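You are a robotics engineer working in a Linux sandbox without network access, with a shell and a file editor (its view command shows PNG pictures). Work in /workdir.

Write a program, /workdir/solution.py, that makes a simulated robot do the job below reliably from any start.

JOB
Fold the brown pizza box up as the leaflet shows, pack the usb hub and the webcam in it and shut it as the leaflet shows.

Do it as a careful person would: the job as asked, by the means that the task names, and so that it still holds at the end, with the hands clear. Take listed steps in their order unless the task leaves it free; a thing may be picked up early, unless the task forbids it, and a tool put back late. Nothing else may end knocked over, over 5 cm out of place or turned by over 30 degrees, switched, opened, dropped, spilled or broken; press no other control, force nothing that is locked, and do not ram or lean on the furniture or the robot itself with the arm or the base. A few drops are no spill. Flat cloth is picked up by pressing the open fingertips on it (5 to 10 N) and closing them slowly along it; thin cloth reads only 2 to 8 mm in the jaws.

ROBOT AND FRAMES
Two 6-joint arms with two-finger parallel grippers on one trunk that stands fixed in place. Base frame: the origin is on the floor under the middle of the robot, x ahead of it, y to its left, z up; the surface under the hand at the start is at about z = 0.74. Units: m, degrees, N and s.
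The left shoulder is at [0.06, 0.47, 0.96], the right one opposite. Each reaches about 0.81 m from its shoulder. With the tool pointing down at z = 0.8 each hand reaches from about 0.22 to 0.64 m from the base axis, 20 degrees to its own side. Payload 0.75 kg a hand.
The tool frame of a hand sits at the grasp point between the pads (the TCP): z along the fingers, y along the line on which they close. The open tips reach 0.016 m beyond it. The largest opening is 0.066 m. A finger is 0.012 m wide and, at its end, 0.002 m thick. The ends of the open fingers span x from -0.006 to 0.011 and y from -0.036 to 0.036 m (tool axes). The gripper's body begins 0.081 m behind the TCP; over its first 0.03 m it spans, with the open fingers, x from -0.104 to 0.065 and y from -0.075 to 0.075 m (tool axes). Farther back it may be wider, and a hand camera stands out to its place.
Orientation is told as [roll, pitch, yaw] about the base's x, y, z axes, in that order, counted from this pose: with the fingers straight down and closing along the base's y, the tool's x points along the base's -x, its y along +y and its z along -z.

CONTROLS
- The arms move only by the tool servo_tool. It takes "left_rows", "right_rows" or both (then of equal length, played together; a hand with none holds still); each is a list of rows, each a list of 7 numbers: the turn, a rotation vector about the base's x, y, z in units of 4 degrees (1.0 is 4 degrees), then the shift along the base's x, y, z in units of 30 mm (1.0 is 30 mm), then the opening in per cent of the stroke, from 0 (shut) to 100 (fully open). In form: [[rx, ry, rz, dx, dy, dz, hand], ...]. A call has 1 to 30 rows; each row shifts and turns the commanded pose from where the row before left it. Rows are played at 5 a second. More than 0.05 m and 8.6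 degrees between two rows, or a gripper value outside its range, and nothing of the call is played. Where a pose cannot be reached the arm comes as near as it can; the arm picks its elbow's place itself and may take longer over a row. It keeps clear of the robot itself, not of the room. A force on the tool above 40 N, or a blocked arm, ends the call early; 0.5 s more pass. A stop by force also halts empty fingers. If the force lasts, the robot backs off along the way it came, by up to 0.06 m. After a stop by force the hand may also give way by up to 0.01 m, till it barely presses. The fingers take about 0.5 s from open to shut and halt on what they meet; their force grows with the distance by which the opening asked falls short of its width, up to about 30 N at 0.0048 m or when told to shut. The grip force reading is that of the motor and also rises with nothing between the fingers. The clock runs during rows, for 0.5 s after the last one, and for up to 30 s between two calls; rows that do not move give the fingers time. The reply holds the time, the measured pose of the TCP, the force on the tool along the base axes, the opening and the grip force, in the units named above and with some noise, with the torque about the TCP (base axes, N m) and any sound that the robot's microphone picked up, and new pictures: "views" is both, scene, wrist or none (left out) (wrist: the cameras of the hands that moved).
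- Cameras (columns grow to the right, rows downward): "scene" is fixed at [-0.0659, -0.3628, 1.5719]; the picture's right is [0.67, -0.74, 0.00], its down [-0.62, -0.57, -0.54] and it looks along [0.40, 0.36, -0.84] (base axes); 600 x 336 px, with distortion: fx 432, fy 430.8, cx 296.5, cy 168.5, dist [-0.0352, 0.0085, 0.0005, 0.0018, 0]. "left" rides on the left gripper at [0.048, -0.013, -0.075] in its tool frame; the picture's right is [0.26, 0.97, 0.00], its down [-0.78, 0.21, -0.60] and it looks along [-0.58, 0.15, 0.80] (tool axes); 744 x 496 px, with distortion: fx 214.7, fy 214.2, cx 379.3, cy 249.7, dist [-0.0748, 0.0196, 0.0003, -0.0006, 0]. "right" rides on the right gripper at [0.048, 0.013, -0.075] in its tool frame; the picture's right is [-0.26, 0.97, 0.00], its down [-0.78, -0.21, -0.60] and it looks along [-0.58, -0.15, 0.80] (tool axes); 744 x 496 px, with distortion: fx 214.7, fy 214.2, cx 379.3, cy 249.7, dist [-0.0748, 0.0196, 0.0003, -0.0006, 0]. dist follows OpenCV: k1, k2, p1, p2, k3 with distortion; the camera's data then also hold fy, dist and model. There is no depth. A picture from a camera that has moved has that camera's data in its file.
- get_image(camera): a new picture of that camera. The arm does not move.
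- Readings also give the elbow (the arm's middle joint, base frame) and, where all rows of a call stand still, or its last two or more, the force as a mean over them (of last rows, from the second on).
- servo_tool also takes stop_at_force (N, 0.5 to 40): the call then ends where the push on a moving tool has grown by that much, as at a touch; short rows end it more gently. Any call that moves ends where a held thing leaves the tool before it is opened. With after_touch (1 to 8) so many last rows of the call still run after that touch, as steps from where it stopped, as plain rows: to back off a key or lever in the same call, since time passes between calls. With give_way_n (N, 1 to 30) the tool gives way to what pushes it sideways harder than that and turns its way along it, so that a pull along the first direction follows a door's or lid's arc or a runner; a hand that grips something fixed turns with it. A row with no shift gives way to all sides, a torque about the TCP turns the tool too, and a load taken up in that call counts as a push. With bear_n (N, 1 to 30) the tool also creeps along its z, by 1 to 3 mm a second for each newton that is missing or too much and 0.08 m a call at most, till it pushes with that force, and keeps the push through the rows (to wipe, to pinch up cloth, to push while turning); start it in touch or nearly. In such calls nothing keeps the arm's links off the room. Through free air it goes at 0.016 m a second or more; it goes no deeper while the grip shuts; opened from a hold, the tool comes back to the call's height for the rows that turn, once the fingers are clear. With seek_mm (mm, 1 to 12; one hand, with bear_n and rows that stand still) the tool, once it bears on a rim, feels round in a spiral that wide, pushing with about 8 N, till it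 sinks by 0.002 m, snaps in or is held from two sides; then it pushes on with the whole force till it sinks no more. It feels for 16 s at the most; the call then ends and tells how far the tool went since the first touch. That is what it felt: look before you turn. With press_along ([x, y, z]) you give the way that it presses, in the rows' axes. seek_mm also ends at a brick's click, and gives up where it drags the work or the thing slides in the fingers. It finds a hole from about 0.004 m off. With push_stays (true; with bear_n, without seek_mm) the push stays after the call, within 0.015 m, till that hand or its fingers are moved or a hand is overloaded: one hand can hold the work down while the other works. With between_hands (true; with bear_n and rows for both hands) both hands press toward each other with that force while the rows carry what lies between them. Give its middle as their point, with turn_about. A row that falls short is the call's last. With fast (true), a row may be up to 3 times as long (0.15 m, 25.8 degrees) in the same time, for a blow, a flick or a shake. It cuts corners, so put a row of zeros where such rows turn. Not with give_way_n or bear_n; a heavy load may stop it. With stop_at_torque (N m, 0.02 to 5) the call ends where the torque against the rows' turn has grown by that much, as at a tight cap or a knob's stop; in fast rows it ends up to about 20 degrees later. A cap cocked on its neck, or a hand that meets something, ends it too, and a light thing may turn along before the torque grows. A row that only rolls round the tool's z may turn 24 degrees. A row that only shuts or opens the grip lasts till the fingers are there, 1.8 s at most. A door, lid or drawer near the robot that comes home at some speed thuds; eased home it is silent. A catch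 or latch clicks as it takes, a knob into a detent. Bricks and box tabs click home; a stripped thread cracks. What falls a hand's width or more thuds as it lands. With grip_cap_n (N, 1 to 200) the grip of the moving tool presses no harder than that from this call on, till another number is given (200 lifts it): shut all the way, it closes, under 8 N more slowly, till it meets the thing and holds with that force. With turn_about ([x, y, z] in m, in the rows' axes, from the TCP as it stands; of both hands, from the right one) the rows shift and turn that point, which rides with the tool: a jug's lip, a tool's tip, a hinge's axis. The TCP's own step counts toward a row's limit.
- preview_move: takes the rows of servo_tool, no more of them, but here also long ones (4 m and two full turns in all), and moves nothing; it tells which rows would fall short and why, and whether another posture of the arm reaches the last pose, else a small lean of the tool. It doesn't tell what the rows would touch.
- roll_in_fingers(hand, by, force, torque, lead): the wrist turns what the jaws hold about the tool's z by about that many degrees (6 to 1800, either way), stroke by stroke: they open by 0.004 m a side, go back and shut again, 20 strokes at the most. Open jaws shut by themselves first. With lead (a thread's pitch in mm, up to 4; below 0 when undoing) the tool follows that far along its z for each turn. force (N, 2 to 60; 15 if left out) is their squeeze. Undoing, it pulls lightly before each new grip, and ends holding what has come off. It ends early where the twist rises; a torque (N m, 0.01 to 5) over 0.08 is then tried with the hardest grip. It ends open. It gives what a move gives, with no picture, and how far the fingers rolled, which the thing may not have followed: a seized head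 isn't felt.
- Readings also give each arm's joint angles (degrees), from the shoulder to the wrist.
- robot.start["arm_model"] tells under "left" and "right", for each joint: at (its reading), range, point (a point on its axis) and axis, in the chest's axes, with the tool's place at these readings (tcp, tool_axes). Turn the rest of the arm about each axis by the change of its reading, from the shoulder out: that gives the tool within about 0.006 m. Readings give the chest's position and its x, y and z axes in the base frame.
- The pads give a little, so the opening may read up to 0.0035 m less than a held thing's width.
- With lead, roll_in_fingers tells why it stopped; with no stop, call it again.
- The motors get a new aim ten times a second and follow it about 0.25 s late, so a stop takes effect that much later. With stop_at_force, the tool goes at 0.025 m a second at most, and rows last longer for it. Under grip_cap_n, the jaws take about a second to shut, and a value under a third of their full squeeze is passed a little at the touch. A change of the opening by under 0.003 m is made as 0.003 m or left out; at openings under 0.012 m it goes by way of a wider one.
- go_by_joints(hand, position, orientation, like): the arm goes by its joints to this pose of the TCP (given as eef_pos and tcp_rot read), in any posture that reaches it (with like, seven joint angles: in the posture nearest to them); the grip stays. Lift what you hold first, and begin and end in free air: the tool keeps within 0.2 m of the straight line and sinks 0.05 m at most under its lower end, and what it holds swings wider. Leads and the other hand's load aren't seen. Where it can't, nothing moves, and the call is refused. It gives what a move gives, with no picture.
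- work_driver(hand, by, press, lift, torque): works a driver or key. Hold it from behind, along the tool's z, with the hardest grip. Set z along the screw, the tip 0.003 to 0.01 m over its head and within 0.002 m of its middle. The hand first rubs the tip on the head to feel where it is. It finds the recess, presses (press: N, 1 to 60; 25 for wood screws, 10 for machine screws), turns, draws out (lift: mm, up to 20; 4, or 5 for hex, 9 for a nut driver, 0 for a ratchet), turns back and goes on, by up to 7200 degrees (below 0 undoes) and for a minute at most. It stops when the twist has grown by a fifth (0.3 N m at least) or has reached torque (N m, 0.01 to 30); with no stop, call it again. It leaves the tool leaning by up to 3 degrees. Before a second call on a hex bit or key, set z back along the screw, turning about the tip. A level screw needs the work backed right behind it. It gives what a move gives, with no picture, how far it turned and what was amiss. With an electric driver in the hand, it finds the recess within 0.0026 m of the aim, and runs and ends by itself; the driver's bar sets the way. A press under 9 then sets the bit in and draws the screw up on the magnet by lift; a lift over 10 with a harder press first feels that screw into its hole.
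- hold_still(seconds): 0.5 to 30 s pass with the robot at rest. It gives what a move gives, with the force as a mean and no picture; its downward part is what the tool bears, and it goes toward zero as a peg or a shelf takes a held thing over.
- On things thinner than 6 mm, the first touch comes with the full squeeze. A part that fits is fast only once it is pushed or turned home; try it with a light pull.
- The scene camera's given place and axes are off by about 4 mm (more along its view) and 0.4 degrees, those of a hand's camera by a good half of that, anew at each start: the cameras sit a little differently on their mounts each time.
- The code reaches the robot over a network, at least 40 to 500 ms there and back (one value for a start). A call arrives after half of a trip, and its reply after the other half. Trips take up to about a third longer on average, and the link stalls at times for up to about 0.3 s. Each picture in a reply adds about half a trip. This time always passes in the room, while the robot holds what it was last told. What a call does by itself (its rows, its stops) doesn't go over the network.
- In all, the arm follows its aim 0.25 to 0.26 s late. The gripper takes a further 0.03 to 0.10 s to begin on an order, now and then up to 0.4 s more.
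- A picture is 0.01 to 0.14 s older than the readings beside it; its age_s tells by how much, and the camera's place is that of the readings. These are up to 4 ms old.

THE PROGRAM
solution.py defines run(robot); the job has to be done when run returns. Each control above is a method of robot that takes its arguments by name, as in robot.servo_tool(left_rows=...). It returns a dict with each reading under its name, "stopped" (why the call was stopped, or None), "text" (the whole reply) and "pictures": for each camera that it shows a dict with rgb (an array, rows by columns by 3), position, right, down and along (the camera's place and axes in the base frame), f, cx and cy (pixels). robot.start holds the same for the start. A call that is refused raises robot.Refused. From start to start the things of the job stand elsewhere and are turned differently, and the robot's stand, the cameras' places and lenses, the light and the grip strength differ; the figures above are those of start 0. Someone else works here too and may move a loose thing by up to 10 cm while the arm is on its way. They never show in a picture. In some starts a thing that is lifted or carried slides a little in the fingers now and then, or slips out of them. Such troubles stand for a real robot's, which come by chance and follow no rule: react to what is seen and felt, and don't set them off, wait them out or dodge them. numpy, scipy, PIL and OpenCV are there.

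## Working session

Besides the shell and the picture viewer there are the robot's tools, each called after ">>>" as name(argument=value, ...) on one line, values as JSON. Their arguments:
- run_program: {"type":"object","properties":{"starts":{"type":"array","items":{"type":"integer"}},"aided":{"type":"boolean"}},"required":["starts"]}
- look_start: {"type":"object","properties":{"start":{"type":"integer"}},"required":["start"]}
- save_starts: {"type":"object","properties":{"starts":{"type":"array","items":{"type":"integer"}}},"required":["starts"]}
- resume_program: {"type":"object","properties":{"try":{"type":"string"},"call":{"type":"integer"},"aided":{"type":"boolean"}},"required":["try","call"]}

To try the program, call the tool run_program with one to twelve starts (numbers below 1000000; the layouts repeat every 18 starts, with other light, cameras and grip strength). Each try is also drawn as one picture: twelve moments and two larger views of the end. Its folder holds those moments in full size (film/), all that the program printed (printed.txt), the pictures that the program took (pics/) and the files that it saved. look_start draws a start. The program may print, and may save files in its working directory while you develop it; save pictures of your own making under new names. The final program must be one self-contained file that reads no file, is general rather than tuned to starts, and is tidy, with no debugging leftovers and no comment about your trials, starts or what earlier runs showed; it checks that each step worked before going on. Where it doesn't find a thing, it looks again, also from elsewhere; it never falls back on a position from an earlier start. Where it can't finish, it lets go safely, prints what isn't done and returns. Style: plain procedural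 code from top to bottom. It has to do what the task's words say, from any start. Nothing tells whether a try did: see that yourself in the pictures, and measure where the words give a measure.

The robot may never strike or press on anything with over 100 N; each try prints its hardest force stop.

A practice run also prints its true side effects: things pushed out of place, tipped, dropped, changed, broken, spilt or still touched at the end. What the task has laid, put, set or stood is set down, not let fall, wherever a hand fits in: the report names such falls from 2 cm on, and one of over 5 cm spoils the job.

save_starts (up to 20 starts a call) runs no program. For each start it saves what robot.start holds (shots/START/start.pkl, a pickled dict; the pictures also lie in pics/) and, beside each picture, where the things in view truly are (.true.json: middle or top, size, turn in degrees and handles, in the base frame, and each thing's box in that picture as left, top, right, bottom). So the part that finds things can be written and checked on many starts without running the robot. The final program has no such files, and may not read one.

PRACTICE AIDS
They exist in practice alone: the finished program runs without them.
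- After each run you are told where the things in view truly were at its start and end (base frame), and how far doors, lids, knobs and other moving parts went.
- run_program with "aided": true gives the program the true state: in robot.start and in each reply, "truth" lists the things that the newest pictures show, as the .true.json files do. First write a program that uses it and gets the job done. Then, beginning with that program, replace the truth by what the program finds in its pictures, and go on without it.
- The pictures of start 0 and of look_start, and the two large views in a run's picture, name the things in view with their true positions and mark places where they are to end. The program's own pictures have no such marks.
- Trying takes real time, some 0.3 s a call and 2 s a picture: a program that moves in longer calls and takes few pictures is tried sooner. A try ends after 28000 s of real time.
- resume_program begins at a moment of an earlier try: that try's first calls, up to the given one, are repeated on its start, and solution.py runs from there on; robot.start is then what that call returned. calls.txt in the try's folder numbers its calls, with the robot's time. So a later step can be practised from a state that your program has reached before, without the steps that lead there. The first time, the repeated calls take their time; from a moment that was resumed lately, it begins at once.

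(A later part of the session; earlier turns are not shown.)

```bash
cd /workdir/dev2; cat move.py arm.py model.py
```

```text
# ---------------------------------------------------------------- moving the hands

FRICTION = np.radians([0.15, 0.72, 0.32, 0.18, 0.25, 0.18])
STIFFNESS = np.array([50.0, 230.0, 200.0, 40.0, 150.0, 30.0])
DRAG = 9.0
NO_FORCE = np.zeros(3)
PARK = {'left': ((0.30, 0.46, 0.97), (0.4, -1, 0)), 'right': ((0.32, -0.25, 0.95), (0.4, 1, 0))}


def resync(hand):
    """Begins anew from where a hand is."""
    rig.command[hand], rig.aim[hand] = read_pose(hand), read_joints(hand)
    rig.way[hand], rig.force[hand] = np.zeros(6), NO_FORCE


def tip_at(hand, q):
    """The point between the fingertips' ends and the tool's axes, as they truly are at these joint readings."""
    p, R, _ = true_tool(hand, q)
    return p + R @ TIP, R


def tip_now(hand):
    return tip_at(hand, read_joints(hand))


def aimed_tip(hand):
    return tip_at(hand, rig.aim[hand])


def fingertip(hand, side):
    """Where the fingertip on this side of a hand is."""
    tip, R = tip_now(hand)
    return tip + R[:, 1] * np.sign(R[:, 1] @ side) * opening(hand) / 2000


def joints_for(hand, tip, R, q):
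    """Joint readings near q that truly put the fingertips at this pose, and how far (m) they miss it."""
    shoulder, e = rig.arms[hand].points[1], world.x[ERRORS[hand]]
    stand = from_rotvec(e[6:9])
    p = shoulder + stand.T @ (tip - R @ TIP - shoulder - e[9:12] - e[21:24])
    q, miss = inverse(hand, p, stand.T @ from_rotvec(-e[18:21]) @ R, q + e[:6])
    return q - e[:6], miss


def posture_for(hand, tip, R):
    """Joint readings for a pose with the elbow up and the wrist bent the usual way, or None."""
    arm, wrist = rig.arms[hand], tip - 0.216 * R[:, 2]
    q = np.array([math.atan2(*(wrist - arm.points[1])[1::-1]) * arm.axes[0, 2], 0.4, 1.7, 0.0, 0.0, 0.0])
    for _ in range(8):
        _, _, J, points = forward(hand, q)
        levers = np.cross(J[3:, :3].T, points[4] - points[:3]).T
        q[:3] += np.clip(np.linalg.lstsq(levers, wrist - points[4], rcond=None)[0], -0.4, 0.4)
    _, straight, J, _ = forward(hand, q)
    sense = np.sign(straight.T @ J[3:, 3:])
    q[3:] = Rotation.from_matrix(straight.T @ R).as_euler('ZYZ') * (sense[2, 0], sense[1, 1], sense[2, 2])
    q, miss = joints_for(hand, tip, R, np.clip(q, *arm.limits.T))
    return q if miss < 0.001 and q[4] > math.radians(12) else None


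def commands_along(hand, path):
    """Poses to command for a list of (joints, force on the work, opening); each joint is led by its friction and its load."""
    poses = []
    for q, force, grip in path:
        rig.way[hand] = np.clip(rig.way[hand] + (q - rig.aim[hand]) / np.radians(0.15), -1, 1)
        load = forward(hand, q)[2][:3].T @ force / STIFFNESS
        poses.append((*forward(hand, q + rig.way[hand] * FRICTION - rig.bias[hand] + load)[:2], grip))
        rig.aim[hand], rig.force[hand], rig.grip[hand] = q, force, grip
    return poses


def row_to(hand, p, R, grip):
    """The row that takes the commanded pose toward this one, as far as one row may."""
    shift, swing = p - rig.command[hand][0], rotvec(R @ rig.command[hand][1].T)
    share = 1 / max(1, np.linalg.norm(shift) / 0.048, np.linalg.norm(swing) / 0.147)
    rig.command[hand] = rig.command[hand][0] + share * shift, from_rotvec(share * swing) @ rig.command[hand][1]
    return [float(v) for v in (*np.degrees(share * swing) / 4, *share * shift / 0.03, np.clip(100 * grip / STROKE, 0, 100))]


def play(paths, see=False, **options):
    """Plays a path for one hand or for both. It goes on where something has only left the jaws; any other stop is trouble."""
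    total = max(len(path) for path in paths.values())
    poses = {hand: commands_along(hand, path + path[-1:] * (total - len(path))) for hand, path in paths.items()}
    done = 0
    while done < total:
        count = math.ceil((total - done) / math.ceil((total - done) / 30))
        rows = {hand + '_rows': [row_to(hand, *target) for target in poses[hand][done:done + count]] for hand in paths}
        try:
            rig.reply = rig.robot.servo_tool(**rows, views='wrist' if see and done + count == total else 'none', **options)
            stop = rig.reply['stopped'] or ('out of reach' if 'out of reach' in rig.reply['text'] else '')
        except rig.robot.Refused as refusal:
            stop = 'refused, %s' % refusal
        if 'left the tool' in stop:
            for hand in paths:
                rig.command[hand] = read_pose(hand)
            row = re.search(r'row (\d+)', stop)
            count = max(1, min(int(row[1]) - 1 if row else count, total - done - 1))
        elif stop:
            for hand in paths:
                resync(hand)
            raise Trouble('a move was cut short: ' + stop)
        done += count


def line(hand, stations, speed):
    """A path through stations, which are dicts with any of these keys.

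    tip, axes: the pose; back, shift: an offset from it along the fingers or in the base frame; force: the push on the work;
    grip: the opening in mm; rows, speed: how long the stretch takes at least; swing: straight in the joints, not in space."""
    q, force, grip = rig.aim[hand], rig.force[hand], rig.grip[hand]
    (tip, R), path = aimed_tip(hand), []
    for station in stations:
        to_R = station.get('axes', R)
        to_tip = np.array(station.get('tip', tip), float) - station.get('back', 0) * to_R[:, 2] + station.get('shift', 0)
        to_force, grip = np.array(station.get('force', force), float), station.get('grip', grip)
        swing, too_far = rotvec(to_R @ R.T), Trouble('the %s hand cannot reach %s' % (hand, np.round(to_tip, 3)))
        if station.get('swing'):
            goal = posture_for(hand, to_tip, to_R)
            if goal is None:
                raise too_far
            count = math.ceil(max(np.linalg.norm(to_tip - tip) / 0.03, np.linalg.norm(swing) / 0.11, np.abs(goal - q).max() / 0.13, 1))
            path += [(q + (goal - q) * k / count, to_force, grip) for k in range(1, count + 1)]
            q = goal
        else:
            length = max(np.linalg.norm(to_tip - tip), 0.2 * np.linalg.norm(swing))
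            count = max(station.get('rows', 1), math.ceil(length / station.get('speed', speed) * 5))
            for t in np.arange(1, count + 1) / count:
                q, miss = joints_for(hand, tip + t * (to_tip - tip), from_rotvec(t * swing) @ R, q)
                if miss > 0.002 or q[4] < math.radians(8):
                    raise too_far
                path.append((q, force + t * (to_force - force), grip))
        tip, R, force = to_tip, to_R, to_force
    return path


def go(hand, stations, speed=0.06, **options):
    """A move that ends in touch with the work."""
    play({hand: line(hand, stations, speed)}, **options)


def go_free(hand, stations, speed=0.1, **options):
    """A move that ends in free air; what the joints then lack of their aim is taken into the next commands."""
    go(hand, stations, speed, **options)
    rig.bias[hand] = rig.bias[hand] + read_joints(hand) - rig.aim[hand]
    rig.aim[hand], rig.holds[hand] = read_joints(hand), None


def go_both(left, right, **options):
    """Moves both hands together, a row for each station."""
    play({'left': line('left', left, 1), 'right': line('right', right, 1)}, **options)


def wait(seconds):
    rig.reply = rig.robot.hold_still(seconds=seconds)


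def withdraw(hand, back=0.08):
    go_free(hand, [dict(force=NO_FORCE, rows=2), dict(back=0.015, speed=0.05), dict(back=back - 0.015)], 0.12)


def approach(hand, station, grip, back=0.07, **options):
    """Swings a hand to a place on the line of this station's fingers, short of it."""
    if rig.holds[hand]:
        withdraw(hand)
    go_free(hand, [dict(station, swing=True, back=back, grip=grip, force=NO_FORCE)], **options)


def axes_of(pointing, mount):
    """Tool axes with the fingers along pointing; the hand's mount lies toward mount, and its camera looks that way."""
    z = np.asarray(pointing, float) / np.linalg.norm(pointing)
    y = np.cross(mount, z)
    y /= np.linalg.norm(y)
    return np.array([np.cross(y, z), y, z]).T


def hover(hand, tip, mount, **options):
    approach(hand, dict(tip=tip, axes=axes_of(-UP, mount)), STROKE, back=0, **options)


def park(hand):
    hover(hand, *PARK[hand])


def box_way(x, y, z=0):
    """A direction in the box's frame, in the base frame."""
    return yawed(world.x[2]) @ (x, y, z)


def at(x, y, z):
    """A place in the box's frame, in the base frame."""
    return np.array([*world.x[:2], TABLE]) + box_way(x, y, z) / 1000


def pose(x, y, z, lean, mount, finger=None, gap=STROKE, **more):
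    """A station in the box's frame, with degrees of lean toward X and Y, and the side of the hand's mount.

    With finger, the place is that of the fingertip on that side, at an opening of gap mm."""
    R = axes_of(-box_way(*np.tan(np.radians(lean)), 1), box_way(*mount))
    tip = at(x, y, z)
    if finger is not None:
        tip = tip - np.sign(R[:, 1] @ box_way(*finger)) * R[:, 1] * gap / 2000
        more.setdefault('grip', gap)
    if 'force' in more:
        more['force'] = box_way(*more['force'])
    return dict(tip=tip, axes=R, **more)


def aim_at(hand, station, grip, back, cameras=()):
    """Brings a hand before a station, given as a function of the estimate, till a look finds the box still there."""
    for _ in range(4):
        aimed = station()
        approach(hand, aimed, grip, back, see=True)
        look(hand, *cameras)
        if np.linalg.norm(station()['tip'] - aimed['tip']) < 0.015:
            return
    raise Trouble('the box does not stay in its place')


def press_for(hand, force):
    """The downward push to command so that a hand which has just come down on something bears on it with this force."""
    return float(np.clip(0.75 * (force + DRAG - rig.reply[hand + '_contact_force'][2]), -8, 8) - rig.force[hand][2])


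# ---------------------------------------------------------------- the arms and what is known

HANDS = ('left', 'right')
JOINTS = [0, 1, 3, 4, 5, 6]
TIP = np.array([0.004, 0.0, 0.016])
STROKE = 66.0
FINGER_PARTS = [block(-1, 9.5, -0.3, 1.5, 16.6) + block(-13, 16.5, 2, 15.5, -19),
                block(-13, 16.5, 2, 16, -19) + block(-19, 23, 3, 27, -24) + block(-28, 30, 3, 30, -52),
                block(-28, 30, 0, 30, -52) + block(-20, 20, -3, 26, -76)]
BODY_PARTS = [block(-20, 20, -74, 74, -98, -77), block(-42, 25, -25, 25, -225, -97),
              block(-120, -40, -24, 24, -138, -93), block(20, 66, -27, 27, -92, -68)]

# One estimate holds the box's x, y and yaw, its folds, and the errors of the arms and the scene camera.
# An arm's errors: joint zeros, turn and shift of its shoulder, of the camera on its mount, and a local rest.
BOX, FOLDS = slice(0, 3), slice(3, 17)
ERRORS = {'left': slice(17, 41), 'right': slice(41, 65), 'scene': slice(65, 71)}
HAND_SPREAD = np.array([0.02, 0.03, 0.03, 0.04, 0.04, 0.04] + [0.012] * 3 + [0.006] * 3
                       + [0.004] * 3 + [0.002] * 3 + [0.003] * 3 + [0.0007] * 3)
SPREAD = np.r_[np.zeros(17), HAND_SPREAD, HAND_SPREAD, [0.007] * 3, [0.004] * 3]

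world = SimpleNamespace(x=None, cov=None, white={}, items={})
rig = SimpleNamespace(robot=None, reply=None, arms={}, command={}, aim={}, way={}, bias={}, grip={}, force={}, holds={}, press={})


def doubt(index, spread, value=None):
    """Forgets what is known of some entries of the estimate, but for a value and its spread."""
    index = np.arange(len(world.x))[index]
    world.cov[index, :] = 0
    world.cov[:, index] = 0
    world.cov[index, index] = np.square(spread)
    if value is not None:
        world.x[index] = value


def loosen(index, spread):
    index = np.arange(len(world.x))[index]
    world.cov[index, index] += np.square(spread)


def slot(hinge):
    return FOLDS.start + HINGES.index(hinge)


def fold(hinge):
    return world.x[slot(hinge)]


def frames_now(**folds):
    return panel_frames(world.x[BOX], dict(zip(HINGES, world.x[FOLDS]), **folds))


def read_chain(start, hand):
    """The joints of one arm in the base frame; joint angles are in radians."""
    model, chest, axes = start['arm_model'][hand], np.array(start['chest position']), np.array(start['chest axes'], float)
    joint_axes = np.array(model['axis'])[JOINTS] @ axes
    return SimpleNamespace(zero=np.radians(model['at'])[JOINTS], limits=np.radians(model['range'])[JOINTS],
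                           points=np.array(model['point'])[JOINTS] @ axes + chest,
                           axes=joint_axes / np.linalg.norm(joint_axes, axis=1)[:, None],
                           tcp=np.array(model['tcp']) @ axes + chest,
                           tool=Rotation.from_matrix((np.array(model['tool_axes']) @ axes).T).as_matrix())


def forward(hand, q):
    """The TCP, the tool's axes, the Jacobian and the joints' places."""
    arm = rig.arms[hand]
    R, p, axes, points = np.eye(3), np.zeros(3), [], []
    for axis, point, angle in zip(arm.axes, arm.points, q - arm.zero):
        axes.append(R @ axis)
        points.append(p + R @ point)
        R = R @ spin(axis, angle)
        p = points[-1] - R @ point
    tcp = p + R @ arm.tcp
    axes, points = np.array(axes), np.array(points)
    return tcp, R @ arm.tool, np.r_[np.cross(axes, tcp - points).T, axes.T], points


def inverse(hand, p, R, q):
    """Joint angles near q for this pose, and how far (m) they miss it."""
    for _ in range(40):
        tcp, axes, J, _ = forward(hand, q)
        miss = np.r_[p - tcp, 0.2 * rotvec(R @ axes.T)]
        if np.linalg.norm(miss) < 5e-5:
            break
        J = J * np.array([1, 1, 1, 0.2, 0.2, 0.2])[:, None]
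        step = np.linalg.solve(J.T @ J + 1e-5 * np.eye(6), J.T @ miss)
        q = np.clip(q + step * min(1, 0.4 / np.abs(step).max()), *rig.arms[hand].limits.T)
    return q, np.linalg.norm(miss)


def read_pose(hand):
    turn = Rotation.from_euler('xyz', rig.reply[hand + '_tcp_rot'], degrees=True).as_matrix()
    return np.array(rig.reply[hand + '_eef_pos'], float), turn @ np.diag([-1.0, 1.0, -1.0])


def read_joints(hand):
    return inverse(hand, *read_pose(hand), np.radians(rig.reply[hand + '_joint angles'])[JOINTS])[0]


def opening(hand):
    return rig.reply[hand + '_gripper_width'] * 1000


def true_tool(hand, q):
    """Where the TCP truly is at these joint readings, the tool's axes and the Jacobian."""
    shoulder, e = rig.arms[hand].points[1], world.x[ERRORS[hand]]
    p, R, J, _ = forward(hand, q + e[:6])
    stand = from_rotvec(e[6:9])
    return shoulder + stand @ (p - shoulder) + e[9:12] + e[21:24], from_rotvec(e[18:21]) @ stand @ R, J


def hand_parts(gap):
    """A hand as convex parts, in m in its tool frame; the first six are its fingers."""
    fingers = [(np.array(part) + (0, gap / 2, 0)) * (1, side, 1) for part in FINGER_PARTS for side in (1, -1)]
    return [np.array(part) / 1000 for part in fingers + BODY_PARTS]
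"""Folds a pizza box as its leaflet shows, packs a usb hub and a webcam in it, and shuts it.

The box's frame has its origin in the middle of the floor, X away from the robot and Y toward the lid.
Places on the box are in mm; folds are in degrees, 0 when flat. A crease springs back, so each is bent well beyond its goal.
"""
import itertools
import math
import re
from types import SimpleNamespace

import cv2
import numpy as np
from scipy.optimize import minimize
from scipy.spatial.transform import Rotation

TABLE = 0.74
CARD = 0.003
PLATFORM = (0.177, 0.835)  # x and z of the upper edge of the platform that the robot stands on
UP = np.array([0.0, 0.0, 1.0])


class Trouble(Exception):
    """A step could not be done."""


# ---------------------------------------------------------------- geometry


def rotvec(R):
    return Rotation.from_matrix(R).as_rotvec()


def spin(axis, radians):
    x, y, z = axis
    K = np.array([[0, -z, y], [z, 0, -x], [-y, x, 0]])
    return np.eye(3) + math.sin(radians) * K + (1 - math.cos(radians)) * K @ K


def from_rotvec(v):
    size = np.linalg.norm(v)
    return spin(v / max(size, 1e-12), size)


def yawed(degrees):
    return spin(UP, math.radians(degrees))


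def heading(degrees):
    return np.array([math.cos(math.radians(degrees)), math.sin(math.radians(degrees))])


def block(x0, x1, y0, y1, *heights):
    return list(itertools.product((x0, x1), (y0, y1), heights))


# ---------------------------------------------------------------- the box's model


def mirrored(half):
    return half + [(-x, y) for x, y in half[::-1]]


def make_panels():
    """Panel: parent, a point of its crease, the crease's axis and its outline, in mm on the flat blank."""
    panels = {'base': (None, (0, 0), (1, 0), mirrored([(81.5, -81.5), (81.5, 81.5)]))}
    panels['front'] = ('base', (0, -81.5), (-1, 0), mirrored([(82, -133.5), (82, -81.5)]))
    panels['top'] = ('front', (0, -132.6), (-1, 0), mirrored([(78.5, -139.3), (78.5, -133.5)]))
    panels['inner'] = ('top', (0, -139.3), (-1, 0),
                       mirrored([(27, -188), (28.5, -191), (60, -191), (61.5, -188), (75, -188), (78.5, -139.3)]))
    panels['back'] = ('base', (0, 81.5), (1, 0), mirrored([(82, 81.5), (82, 133.5)]))
    panels['lid'] = ('back', (0, 132.6), (1, 0), mirrored([(77.3, 133.5), (77.3, 286.2)]))
    panels['flap'] = ('lid', (0, 286.2), (1, 0), mirrored([(72, 286.2), (60.5, 328.5)]))
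    for tag, s in (('+', 1), ('-', -1)):
        def flip(points):
            return [(s * x, y) for x, y in points][::s]
        panels['side' + tag] = ('base', (81.5 * s, 0), (0, -s), flip([(81.5, -78.3), (132.5, -78.3), (132.5, 78.3), (81.5, 78.3)]))
        panels['fear' + tag] = ('side' + tag, (0, -78.1), (-1, 0),
                                flip([(84.7, -138.3), (120, -138.3), (130.5, -119), (130.5, -78.3), (84.7, -78.3)]))
        panels['bear' + tag] = ('side' + tag, (0, 78.1), (1, 0),
                                flip([(84.7, 78.3), (130.5, 78.3), (130.5, 117.5), (120.5, 136.5), (84.7, 136.5)]))
        panels['wing' + tag] = ('lid', (77 * s, 0), (0, -s),
                                flip([(77.3, 139.3), (80, 139.5), (94, 146), (107.5, 161), (120, 187), (120, 263.5), (77.3, 280)]))
    return panels


PANELS = make_panels()
NAMES = list(PANELS)
HINGES = NAMES[1:]
SLOTS = [[(x0, -77.6), (x0, -73), (x1, -73), (x1, -77.6)] for x0, x1 in ((26.3, 62.7), (-62.7, -26.3))]


def flat_labels():
    """A map of the flat blank in half millimetres that holds each panel's index, else -1."""
    labels = np.full((1100, 600), -1, np.int32)
    shapes = [(i, PANELS[n][3]) for i, n in enumerate(NAMES)] + [(-1, s) for s in SLOTS]
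    for i, outline in shapes:
        cv2.fillPoly(labels, [np.round((np.array(outline) + (150, 200)) * 2).astype(np.int32)], i)
    return labels


LABELS = flat_labels()


def label_at(xy):
    col = np.clip(np.round(xy[..., 0] * 2000 + 300), 0, 599).astype(int)
    row = np.clip(np.round(xy[..., 1] * 2000 + 400), 0, 1099).astype(int)
    return LABELS[row, col]


def edge_samples(step=5.0):
    """Points along all outlines: panel, place, direction, and the panel across the crease (or -1)."""
    rows = []
    shapes = [(i, PANELS[n][3]) for i, n in enumerate(NAMES)] + [(0, s if s[0][0] < s[2][0] else s[::-1]) for s in SLOTS]
    for i, outline in shapes:
        for a, b in zip(np.array(outline, float), np.roll(np.array(outline, float), -1, 0)):
            length = np.linalg.norm(b - a)
            if length < 8:
                continue
            n = max(1, int((length - 4) / step))
            for t in 2 + (np.arange(n) + 0.5) / n * (length - 4):
                rows.append([i, *(a + (b - a) * t / length) / 1000, *(b - a) / length])
    rows = np.array(rows)
    panel, place, along = rows[:, 0].astype(int), rows[:, 1:3], rows[:, 3:5]
    across = label_at(place + 0.001 * np.c_[along[:, 1], -along[:, 0]])
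    joined = [k >= 0 and (PANELS[NAMES[k]][0] == NAMES[i] or PANELS[NAMES[i]][0] == NAMES[k]) for i, k in zip(panel, across)]
    return panel, place, along, np.where(joined, across, -1)


def descends(name, hinge):
    return name == hinge or (name != 'base' and descends(PANELS[name][0], hinge))


EDGE_PANEL, EDGE_PLACE, EDGE_ALONG, EDGE_ACROSS = edge_samples()
CARRIES = np.array([[descends(name, hinge) for hinge in HINGES] for name in NAMES])


def panel_frames(box, angles):
    """For each panel the turn and shift that take its flat mid-plane to its place in the base frame."""
    frames = {'base': (yawed(box[2]), np.array([box[0], box[1], TABLE + CARD / 2]))}
    for name in HINGES:
        parent, point, axis, _ = PANELS[name]
        R, p = frames[parent]
        bend = spin((*axis, 0), math.radians(angles[name]))
        point = np.array([*point, 0]) / 1000
        frames[name] = (R @ bend, p + R @ (point - bend @ point))
    return np.array([frames[n][0] for n in NAMES]), np.array([frames[n][1] for n in NAMES])


def cast(frames, origin, rays):
    """The first panel that each ray meets, and after how many ray lengths."""
    Rs, ps = frames
    o = np.einsum('kji,kj->ki', Rs, origin - ps)
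    d = np.einsum('kji,nj->kni', Rs, rays)
    t = -o[:, 2:3] / np.where(np.abs(d[..., 2]) < 1e-9, 1e-9, d[..., 2])
    hit = (label_at(o[:, None, :2] + t[..., None] * d[..., :2]) == np.arange(len(Rs))[:, None]) & (t > 0)
    t = np.where(hit, t, np.inf)
    return np.where(hit.any(0), t.argmin(0), -1), t.min(0)
```

```bash
cd /workdir/dev2; cat see.py
```

```text
# ---------------------------------------------------------------- pictures


def project(cam, points):
    d = np.asarray(points, float) - cam['position']
    z = d @ cam['along']
    x, y = d @ cam['right'] / np.maximum(z, 1e-4), d @ cam['down'] / np.maximum(z, 1e-4)
    k1, k2, p1, p2, k3 = cam['dist']
    r2 = np.minimum(x * x + y * y, 9)
    s = 1 + r2 * (k1 + r2 * (k2 + r2 * k3))
    u = x * s + 2 * p1 * x * y + p2 * (r2 + 2 * x * x)
    v = y * s + 2 * p2 * x * y + p1 * (r2 + 2 * y * y)
    uv = np.stack([cam['f'] * u + cam['cx'], cam['fy'] * v + cam['cy']], -1)
    return np.where(((z < 0.005) | (r2 >= 9))[..., None], -1e4, uv)


def rays_of(cam, uv):
    K = np.array([[cam['f'], 0, cam['cx']], [0, cam['fy'], cam['cy']], [0, 0, 1.0]])
    xy = cv2.undistortPointsIter(np.asarray(uv, float).reshape(-1, 1, 2), K, np.asarray(cam['dist'], float), None, None,
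                                 (cv2.TERM_CRITERIA_COUNT, 12, 0)).reshape(-1, 2)
    return xy[:, :1] * cam['right'] + xy[:, 1:] * cam['down'] + cam['along']


def sample(image, uv):
    flat = uv.reshape(-1, uv.shape[-2], 2).astype(np.float32)
    out = cv2.remap(image, flat[..., 0], flat[..., 1], cv2.INTER_LINEAR, borderMode=cv2.BORDER_CONSTANT, borderValue=0)
    return out.reshape(uv.shape[:-1])


def pixel_grid(cam, step):
    rows, columns = cam['rgb'].shape[:2]
    return np.mgrid[2:columns:step, 2:rows:step].reshape(2, -1).T


def on_plane(cam, uv, height):
    """Where the rays through these pixels come down to a height."""
    rays = rays_of(cam, uv)
    return cam['position'] + rays * ((height - cam['position'][2]) / np.minimum(rays[:, 2:], -1e-3))


def table_colour(cam):
    """The colour of the bright parts of the table before the robot."""
    uv = pixel_grid(cam, 5)
    spot = on_plane(cam, uv, TABLE)
    near = (spot[:, 0] > 0.15) & (spot[:, 0] < 0.65) & (np.abs(spot[:, 1] - 0.1) < 0.5)
    colour = cv2.blur(cam['rgb'], (5, 5))[uv[:, 1], uv[:, 0]][near | (near.sum() < 500)].astype(float) + 1
    return np.median(colour[colour[:, 2] >= np.percentile(colour[:, 2], 85)], 0)


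def true_camera(view):
    """The camera as estimated; 'levers' tells how each of its errors turns and shifts it."""
    e = world.x[ERRORS[view['name']]]
    if view['name'] == 'scene':
        place, axes = view['position'] + e[3:], from_rotvec(e[:3]) @ np.array([view['right'], view['down'], view['along']]).T
        levers = np.eye(6)
    else:
        p, R, J = true_tool(view['name'], view['q'])
        place, axes = p + R @ (view['mount'][:, 0] + e[15:18]), R @ from_rotvec(e[12:15]) @ view['mount'][:, 1:]
        eye, none, shoulder = np.eye(3), np.zeros((3, 3)), rig.arms[view['name']].points[1]
        levers = np.block([[J[3:], eye, none, R, none, eye, none],
                           [J[:3] + np.cross(J[3:].T, place - p).T, np.cross(eye, place - shoulder).T, eye, none, R,
                            np.cross(eye, place - p).T, eye]])
    return dict(view, position=place, right=axes[:, 0], down=axes[:, 1], along=axes[:, 2], levers=levers)


def robot_mask(view):
    """The pixels of a picture that the robot's own hands, arms and platform may cover."""
    cam, (rows, columns) = true_camera(view), view['light'].shape
    platform = (on_plane(cam, pixel_grid(cam, 4), PLATFORM[1])[:, 0] < PLATFORM[0]) & (cam['position'][2] > PLATFORM[1])
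    mask = cv2.resize(platform.reshape(-1, len(range(2, rows, 4))).T.astype(np.uint8), (columns, rows))
    cube = np.array(block(-0.04, 0.04, -0.04, 0.04, -0.04, 0.04))
    for hand in HANDS:
        q = read_joints(hand)
        (p, R, _), joints = true_tool(hand, q), forward(hand, q)[3]
        parts = [p + part @ R.T for part in hand_parts(opening(hand))]
        links = [np.r_[joints[a] + cube, joints[b] + cube] for a, b in ((1, 2), (2, 4))]
        for part in parts[:6] if hand == view['name'] else parts + links:
            uv = project(cam, np.concatenate([part + t * (part[:, None] - part) for t in (0.0, 0.15, 0.3, 0.5)]).reshape(-1, 3))
            if np.sum(uv[:, 0] > -1e4) > 2:
                cv2.fillConvexPoly(mask, cv2.convexHull(uv[uv[:, 0] > -1e4].astype(np.int32)), 1)
    return cv2.dilate(mask, np.ones((7, 7))) > 0


def cardness(tint, light):
    """+1 on card, -1 on bright grey, 0 where it is too dark to tell."""
    return np.clip((tint / (light + 2) - 0.2) / 0.12, -1, 1) * np.clip((light - 30) / 14, 0, 1)


def prepare(name, cam):
    """A camera's picture with maps of how light and how brown each pixel is, and of what the robot leaves open."""
    rgb = cv2.GaussianBlur(cam['rgb'].astype(np.float32), (0, 0), 0.8) * (190 / world.white[name]).astype(np.float32)
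    view = dict(cam, name=name, balanced=rgb, tint=rgb[..., 0] - rgb[..., 2], light=rgb.mean(2))
    if name in HANDS:
        p, R = read_pose(name)
        view['q'] = read_joints(name)
        view['mount'] = R.T @ np.array([cam['position'] - p, cam['right'], cam['down'], cam['along']]).T
    card = cardness(view['tint'], view['light'])
    view['open'] = (~robot_mask(view) | (card > 0.9)).astype(np.float32)
    view['card'] = card * view['open']
    return view


def views_of(*cameras):
    """The pictures of the last reply, and new ones where it has none."""
    pictures = dict(rig.reply.get('pictures') or {})
    for name in cameras:
        if name not in pictures:
            pictures.update(rig.robot.get_image(camera=name)['pictures'])
    rig.reply = dict(rig.reply, pictures=pictures)
    return [prepare(name, pictures[name]) for name in cameras]


FINGER_OUTLINE = np.array([(-12.57, 2.87, -19), (-0.79, -0.23, 15.52), (9.0, 0.2, 16.56), (16.27, 15.09, -19)]) / 1000


def seat_camera(view):
    """Finds how a hand's camera sits on its mount from the outline of the open fingers in its picture."""
    shares = (np.linspace(0.05, 0.9, 12), np.linspace(0.25, 0.75, 5), np.linspace(0.1, 0.95, 12))
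    half_gap = opening(view['name']) / 2000
    half = np.array([(a + (b - a) * t + (0, half_gap, 0), (b - a) / np.linalg.norm(b - a))
                     for a, b, ts in zip(FINGER_OUTLINE, FINGER_OUTLINE[1:], shares) for t in ts])
    points, along = np.r_[half, half * (1, -1, 1)].transpose(1, 0, 2)
    middles = np.sign(points) * (0, half_gap + 0.003, 0) + (0.004, 0, 0)
    spread, e = HAND_SPREAD[12:18], np.zeros(6)

    def pixels(e, points):
        right, down, ahead = (from_rotvec(e[:3]) @ view['mount'][:, 1:]).T
        return project(dict(view, position=view['mount'][:, 0] + e[3:], right=right, down=down, along=ahead), points)
    for reach in (14, 10, 6, 4, 3, 3):
        uv = pixels(e, points)
        normal = (pixels(e, points + 0.001 * along) - uv)[:, ::-1] * (1, -1)
        normal *= (np.sign(np.sum((uv - pixels(e, middles)) * normal, 1)) / np.linalg.norm(normal, axis=1))[:, None]
        offsets = np.arange(-reach, reach + 0.1, 0.25)
        light = sample(view['light'], uv[:, None] + normal[:, None] * offsets[:, None])
        rise = light[:, 4:] - light[:, :-4]
        J = np.stack([np.sum((pixels(e + 1e-5 * k, points) - uv) * normal, 1) / 1e-5 for k in np.eye(6)], 1)
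        miss = offsets[2:-2][rise.argmax(1)]
        offset, sure = miss + J @ e, np.clip((rise.max(1) - 4) / 8, 0, 1)
        for scale in (reach, reach / 2, max(reach / 4, 0.7)):
            weight = sure / (1 + (miss / scale) ** 2) ** 2
            cov = np.linalg.inv(np.diag(spread ** -2.0) + J.T @ (J * weight[:, None]))
            e = cov @ (J.T @ (weight * offset))
            miss = offset - J @ e
    if np.sum(sure * (np.abs(miss) < 1)) > 0.4 * len(points):
        index = np.arange(12, 18) + ERRORS[view['name']].start
        doubt(index, 0, e)
        world.cov[np.ix_(index, index)] = cov


# ---------------------------------------------------------------- fitting the box's model to pictures

KIND_WEIGHT = np.array([1.0, 0.5, 0.3])
LOST = 0.4


def visible_edges(cam, frames):
    """The model's edge points that this camera sees: panel, place, pixel, outward normal and kind.

    Kind 0 stands against something else than card, 1 against card, and 2 is a crease that is nearly flat."""
    Rs, ps = frames
    R, eye = Rs[EDGE_PANEL], cam['position']
    mid = ps[EDGE_PANEL] + np.einsum('nij,nj->ni', R[:, :, :2], EDGE_PLACE)
    along = np.einsum('nij,nj->ni', R[:, :, :2], EDGE_ALONG)
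    face = R[:, :, 2] * np.sign(np.einsum('ni,ni->n', R[:, :, 2], eye - mid))[:, None]
    out = np.cross(along, R[:, :, 2])
    crease = EDGE_ACROSS >= 0
    shows_cut = (np.einsum('ni,ni->n', out, eye - mid) > 0) & ~crease
    point = mid + face * np.where(shows_cut, -CARD / 2, CARD / 2)[:, None]
    uv = project(cam, point)
    tangent = project(cam, point + 0.001 * along) - uv
    size = np.linalg.norm(tangent, axis=1)
    normal = np.c_[tangent[:, 1], -tangent[:, 0]] / np.maximum(size, 1e-6)[:, None]
    normal *= np.sign(np.einsum('ni,ni->n', normal, project(cam, point + 0.001 * out) - uv) + 1e-12)[:, None]
    clear = sample(cam['open'], uv[:, None] + normal[:, None] * np.array([-4, 4])[:, None]).min(1) > 0.9
    index = np.flatnonzero(clear & (size > 0.15) & (size < 20))
    if len(index) == 0:
        return index, point[index], uv[index], normal[index], index
    first, reach = cast(frames, eye, mid[index] - 0.0015 * out[index] - eye)
    shown = (first == EDGE_PANEL[index]) | ((1 - reach) * np.linalg.norm(mid[index] - eye, axis=1) < 0.0025)
    beyond, _ = cast(frames, eye, rays_of(cam, uv[index] + 3 * normal[index]))
    bend = np.einsum('ni,ni->n', R[index, :, 2], Rs[EDGE_ACROSS[index], :, 2])
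    kind = np.where(beyond < 0, 0, np.where(crease[index] & (bend > 0.95), 2, 1))
    twice = crease[index] & (beyond == EDGE_ACROSS[index]) & (EDGE_ACROSS[index] > EDGE_PANEL[index])
    keep = shown & ~twice
    index = index[keep]
    return EDGE_PANEL[index], point[index], uv[index], normal[index], kind[keep]


def edge_strength(view, uv, normal, kind, reach):
    """How much the picture looks like each edge, at each whole pixel along its normal."""
    offsets = np.arange(-reach - 4, reach + 5)
    tangent = np.c_[-normal[:, 1], normal[:, 0]]
    spots = uv[:, None, None] + normal[:, None, None] * offsets[:, None] + tangent[:, None, None] * np.array([-2, 0, 2])[:, None, None]
    tint, light, clear = (sample(view[name], spots).mean(1) for name in ('tint', 'light', 'open'))

    def near(a, shift):
        return a[:, 4 + shift:5 + shift + 2 * reach]
    card = cardness(tint, light) * (clear > 0.9)
    inner, outer = (near(card, -3) + near(card, -4)) / 2, np.minimum.reduce([near(card, k) for k in (2, 3, 4)])
    against_table = (near(tint, -1) - near(tint, 1)) / (0.2 * near(light, -3) + 4) * np.clip(inner * 2, 0, 1) * np.clip(-outer * 2, 0, 1)
    both = np.clip(2 * np.minimum(near(card, -3), near(card, 3)), 0, 1)
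    against_card = np.abs(near(light, -1) - near(light, 1)) / (0.1 * near(light, 0) + 3) * both
    line = (np.minimum(near(light, -4), near(light, 4)) - near(light, 0)) / (0.08 * near(light, 0) + 2) * both
    return np.choose(kind[:, None], [against_table, against_card, line])


def match_edges(cam, frames, reach):
    """The visible edge points, with how far along its normal the picture has each of them, and how surely."""
    panel, point, uv, normal, kind = visible_edges(cam, frames)
    offset = sure = np.zeros(0)
    if len(panel):
        strength = edge_strength(cam, uv, normal, kind, reach + 1)
        offsets = np.arange(-reach, reach + 1)
        peaks = (strength[:, 1:-1] >= strength[:, :-2]) & (strength[:, 1:-1] >= strength[:, 2:])
        best = (np.minimum(strength[:, 1:-1], 1) * peaks * (1 - 0.5 * np.abs(offsets) / reach)).argmax(1)
        rows = np.arange(len(best))
        a, b, c = strength[rows, best], strength[rows, best + 1], strength[rows, best + 2]
        offset = offsets[best] + np.clip(0.5 * (a - c) / np.minimum(a - 2 * b + c, -1e-6), -0.5, 0.5)
        sure = np.clip((b - 0.25) / 0.4, 0, 1) * peaks[rows, best]
    return SimpleNamespace(panel=panel, point=point, uv=uv, normal=normal, kind=kind, offset=offset, sure=sure)


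def edge_slopes(cam, frames, edges):
    """How each edge point moves along its normal with each entry of the estimate."""
    Rs, ps = frames
    axes = np.array([R @ (*PANELS[hinge][2], 0) for hinge, R in zip(HINGES, Rs[1:])])
    pivots = np.array([p + R @ (*PANELS[hinge][1], 0) / 1000 for hinge, R, p in zip(HINGES, Rs[1:], ps[1:])])
    point = edges.point
    pull = np.stack([np.einsum('ni,ni->n', project(cam, point + 1e-4 * e) - edges.uv, edges.normal) / 1e-4 for e in np.eye(3)], 1)
    J = np.zeros((len(point), len(world.x)))
    J[:, :2] = pull[:, :2]
    J[:, 2] = np.radians(np.cross(point - (*world.x[:2], 0), pull)[:, 2])
    J[:, FOLDS] = np.radians(np.einsum('nhi,hi->nh', np.cross(point[:, None] - pivots, pull[:, None]), axes)) * CARRIES[edges.panel]
    J[:, ERRORS[cam['name']]] = -np.c_[np.cross(point - cam['position'], pull), pull] @ cam['levers']
    return J


def fit(views, reaches, guess=None, without=()):
    """Moves the estimate till the model's edges, but for those on some hinges, lie on the pictures'. Gives its covariance."""
    prior, used = world.x.copy(), ~CARRIES[:, [HINGES.index(hinge) for hinge in without]].any(1)
    world.x = world.x if guess is None else guess
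    for reach in reaches:
        frames, blocks = frames_now(), []
        for cam in map(true_camera, views):
            edges = match_edges(cam, frames, reach)
            trust = (KIND_WEIGHT * (1, reach <= 8, reach <= 4))[edges.kind] * used[edges.panel]
            blocks.append((edge_slopes(cam, frames, edges), edges.offset, edges.sure * trust))
        J, miss, sure = (np.concatenate(b) for b in zip(*blocks))
        offset = miss + J @ (world.x - prior)
        for scale in (reach, reach / 2, reach / 4, max(reach / 6, 0.8)):
            weight = sure / (1 + (miss / scale) ** 2) ** 2 / (1 + reach / 3) ** 2
            cov = np.linalg.solve(np.eye(len(prior)) + world.cov @ (J.T @ (J * weight[:, None])), world.cov)
            change = cov @ (J.T @ (weight * offset))
            miss = offset - J @ change
        world.x = prior + change
    return (cov + cov.T) / 2


def coloured_rays(cam, step=8):
    """Rays through the pixels that are clearly card or clearly not, and what each counts when the model covers it."""
    uv = pixel_grid(cam, step)
    card = cam['card'][uv[:, 1], uv[:, 0]]
    return rays_of(cam, uv[np.abs(card) > 0.3]), card[np.abs(card) > 0.3] * step ** 2 / 90


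def scan(views, expected):
    """Tries these folds together and one by one, from flat to beyond what is expected, and keeps what the pictures show."""
    cams = [true_camera(view) for view in views]
    rays = [coloured_rays(cam) for cam in cams]
    hoped = np.array(list(expected.values()), float)

    def score(angles):
        frames = frames_now(**dict(zip(expected, angles)))
        if np.min(frames[1][EDGE_PANEL, 2] + np.einsum('ni,ni->n', frames[0][EDGE_PANEL, 2, :2], EDGE_PLACE)) < TABLE - 0.004:
            return -np.inf
        total = -np.sum(np.minimum(((angles - hoped) / 6) ** 2, 6 + np.abs(angles - hoped) / 15))
        for cam, (ray, worth) in zip(cams, rays):
            edges = match_edges(cam, frames, 4)
            total += worth @ (cast(frames, cam['position'], ray)[0] >= 0)
            total += KIND_WEIGHT[edges.kind] @ (edges.sure * (1 - np.abs(edges.offset) / 8) - 0.3)
        return total
    best = max([hoped * t for t in (np.arange(1.2, -0.01, -0.05) if len(hoped) > 1 else [1])], key=score)
    for unit, hinge in list(zip(np.eye(len(hoped)), expected)) * min(len(hoped), 2):
        lowest = -75 if 'ear' in hinge and expected[hinge] < 20 else -9
        best = max([best + unit * (a - best @ unit) for a in np.arange(expected[hinge] + 18, lowest, -3)], key=score)
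    doubt([slot(hinge) for hinge in expected], 3, best)


def table_map(view, image, height=TABLE, step=0.004):
    """An image laid onto a level plane; rows run along x from 0, columns along y from -0.5."""
    x, y = np.mgrid[0:0.8:step, -0.5:0.7:step]
    return sample(image, project(true_camera(view), np.stack([x, y, np.full_like(x, height)], -1)))


def find_box(views, yaws):
    """Slides and turns the box's outline over the brown on the table; gives the share that fits, and x, y and yaw."""
    step, half, found = 0.004, 95, []
    maps = [cv2.copyMakeBorder(table_map(view, view['card']), half, half, half, half, cv2.BORDER_CONSTANT, value=0) for view in views]
    for yaw in yaws:
        frames, score = panel_frames((*world.x[:2], yaw), dict(zip(HINGES, world.x[FOLDS]))), 0
        for view, seen in zip(views, maps):
            eye, inside = true_camera(view)['position'], np.zeros((2 * half + 1, 2 * half + 1), np.float32)
            for name, R, p in zip(NAMES, *frames):
                corners = p + np.array(PANELS[name][3]) / 1000 @ R[:, :2].T - eye
                shadow = eye + corners * (eye[2] - TABLE) / np.maximum(-corners[:, 2:], 0.02)
                cv2.fillPoly(inside, [np.round((shadow[:, 1::-1] - world.x[1::-1]) / step + half).astype(np.int32)], 1)
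            shape = 2 * inside - cv2.dilate(inside, np.ones((9, 9)))
            score = score + cv2.matchTemplate(seen, shape, cv2.TM_CCORR) / np.abs(shape).sum()
        i, j = np.unravel_index(score.argmax(), score.shape)
        found.append((score[i, j], (i * step, j * step - 0.5, yaw)))
    return max(found)


def agreement(views):
    """The share of the model's outline that the pictures bear out, and how many of its points they show."""
    edges = [match_edges(true_camera(view), frames_now(), 3) for view in views]
    agrees = np.concatenate([(e.sure * (np.abs(e.offset) < 2.5))[e.kind == 0] for e in edges])
    return agrees.sum() / max(len(agrees), 1), len(agrees)


def estimate(views, moved=None, searched=False, **expected):
    """Updates the estimate from pictures, given where the box and some folds are expected."""
    loosen(BOX, (0.002, 0.002, 1))
    loosen(FOLDS, np.where(np.abs(world.x[FOLDS]) > 2, 1.0, 0.1))
    if moved is not None:
        doubt(BOX, (0.008, 0.008, 4), moved)
    for view in views:
        if view['name'] in HANDS:
            doubt(np.arange(18, 24) + ERRORS[view['name']].start, HAND_SPREAD[18:], 0)
    world.x[[slot(hinge) for hinge in expected]] = list(expected.values())
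    prior, guess = world.x.copy(), None
    if searched:
        guess = prior.copy()
        guess[BOX] = find_box(views, prior[2] + np.arange(-45, 46, 3))[1]
    if expected:
        fit(views, (16, 10, 6, 4), guess, without=expected)
        scan(views, expected)
        prior[[slot(hinge) for hinge in expected]] = [fold(hinge) for hinge in expected]
        guess, world.x = world.x, prior
    world.cov = fit(views, (10, 6, 4, 3, 3) if expected else (16, 10, 6, 4, 3, 3), guess)
    return agreement(views)


def look(*cameras, moved=None, **expected):
    """Measures the box, and searches for it where it is not at its place. Gives the views."""
    views, before = views_of(*cameras), (world.x.copy(), world.cov.copy())
    share, count = estimate(views, moved, **expected)
    if share > LOST or count < 25:
        return views
    views = views_of(*{*cameras, 'scene'})
    world.x, world.cov = before[0].copy(), before[1].copy()
    stayed = estimate(views, moved, **expected)[0], world.x, world.cov
    world.x, world.cov = before
    doubt(BOX, (0.1, 0.1, 30), moved)
    if estimate(views, searched=True, **expected)[0] < stayed[0] + 0.1:
        world.x, world.cov = stayed[1:]
    return views
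```

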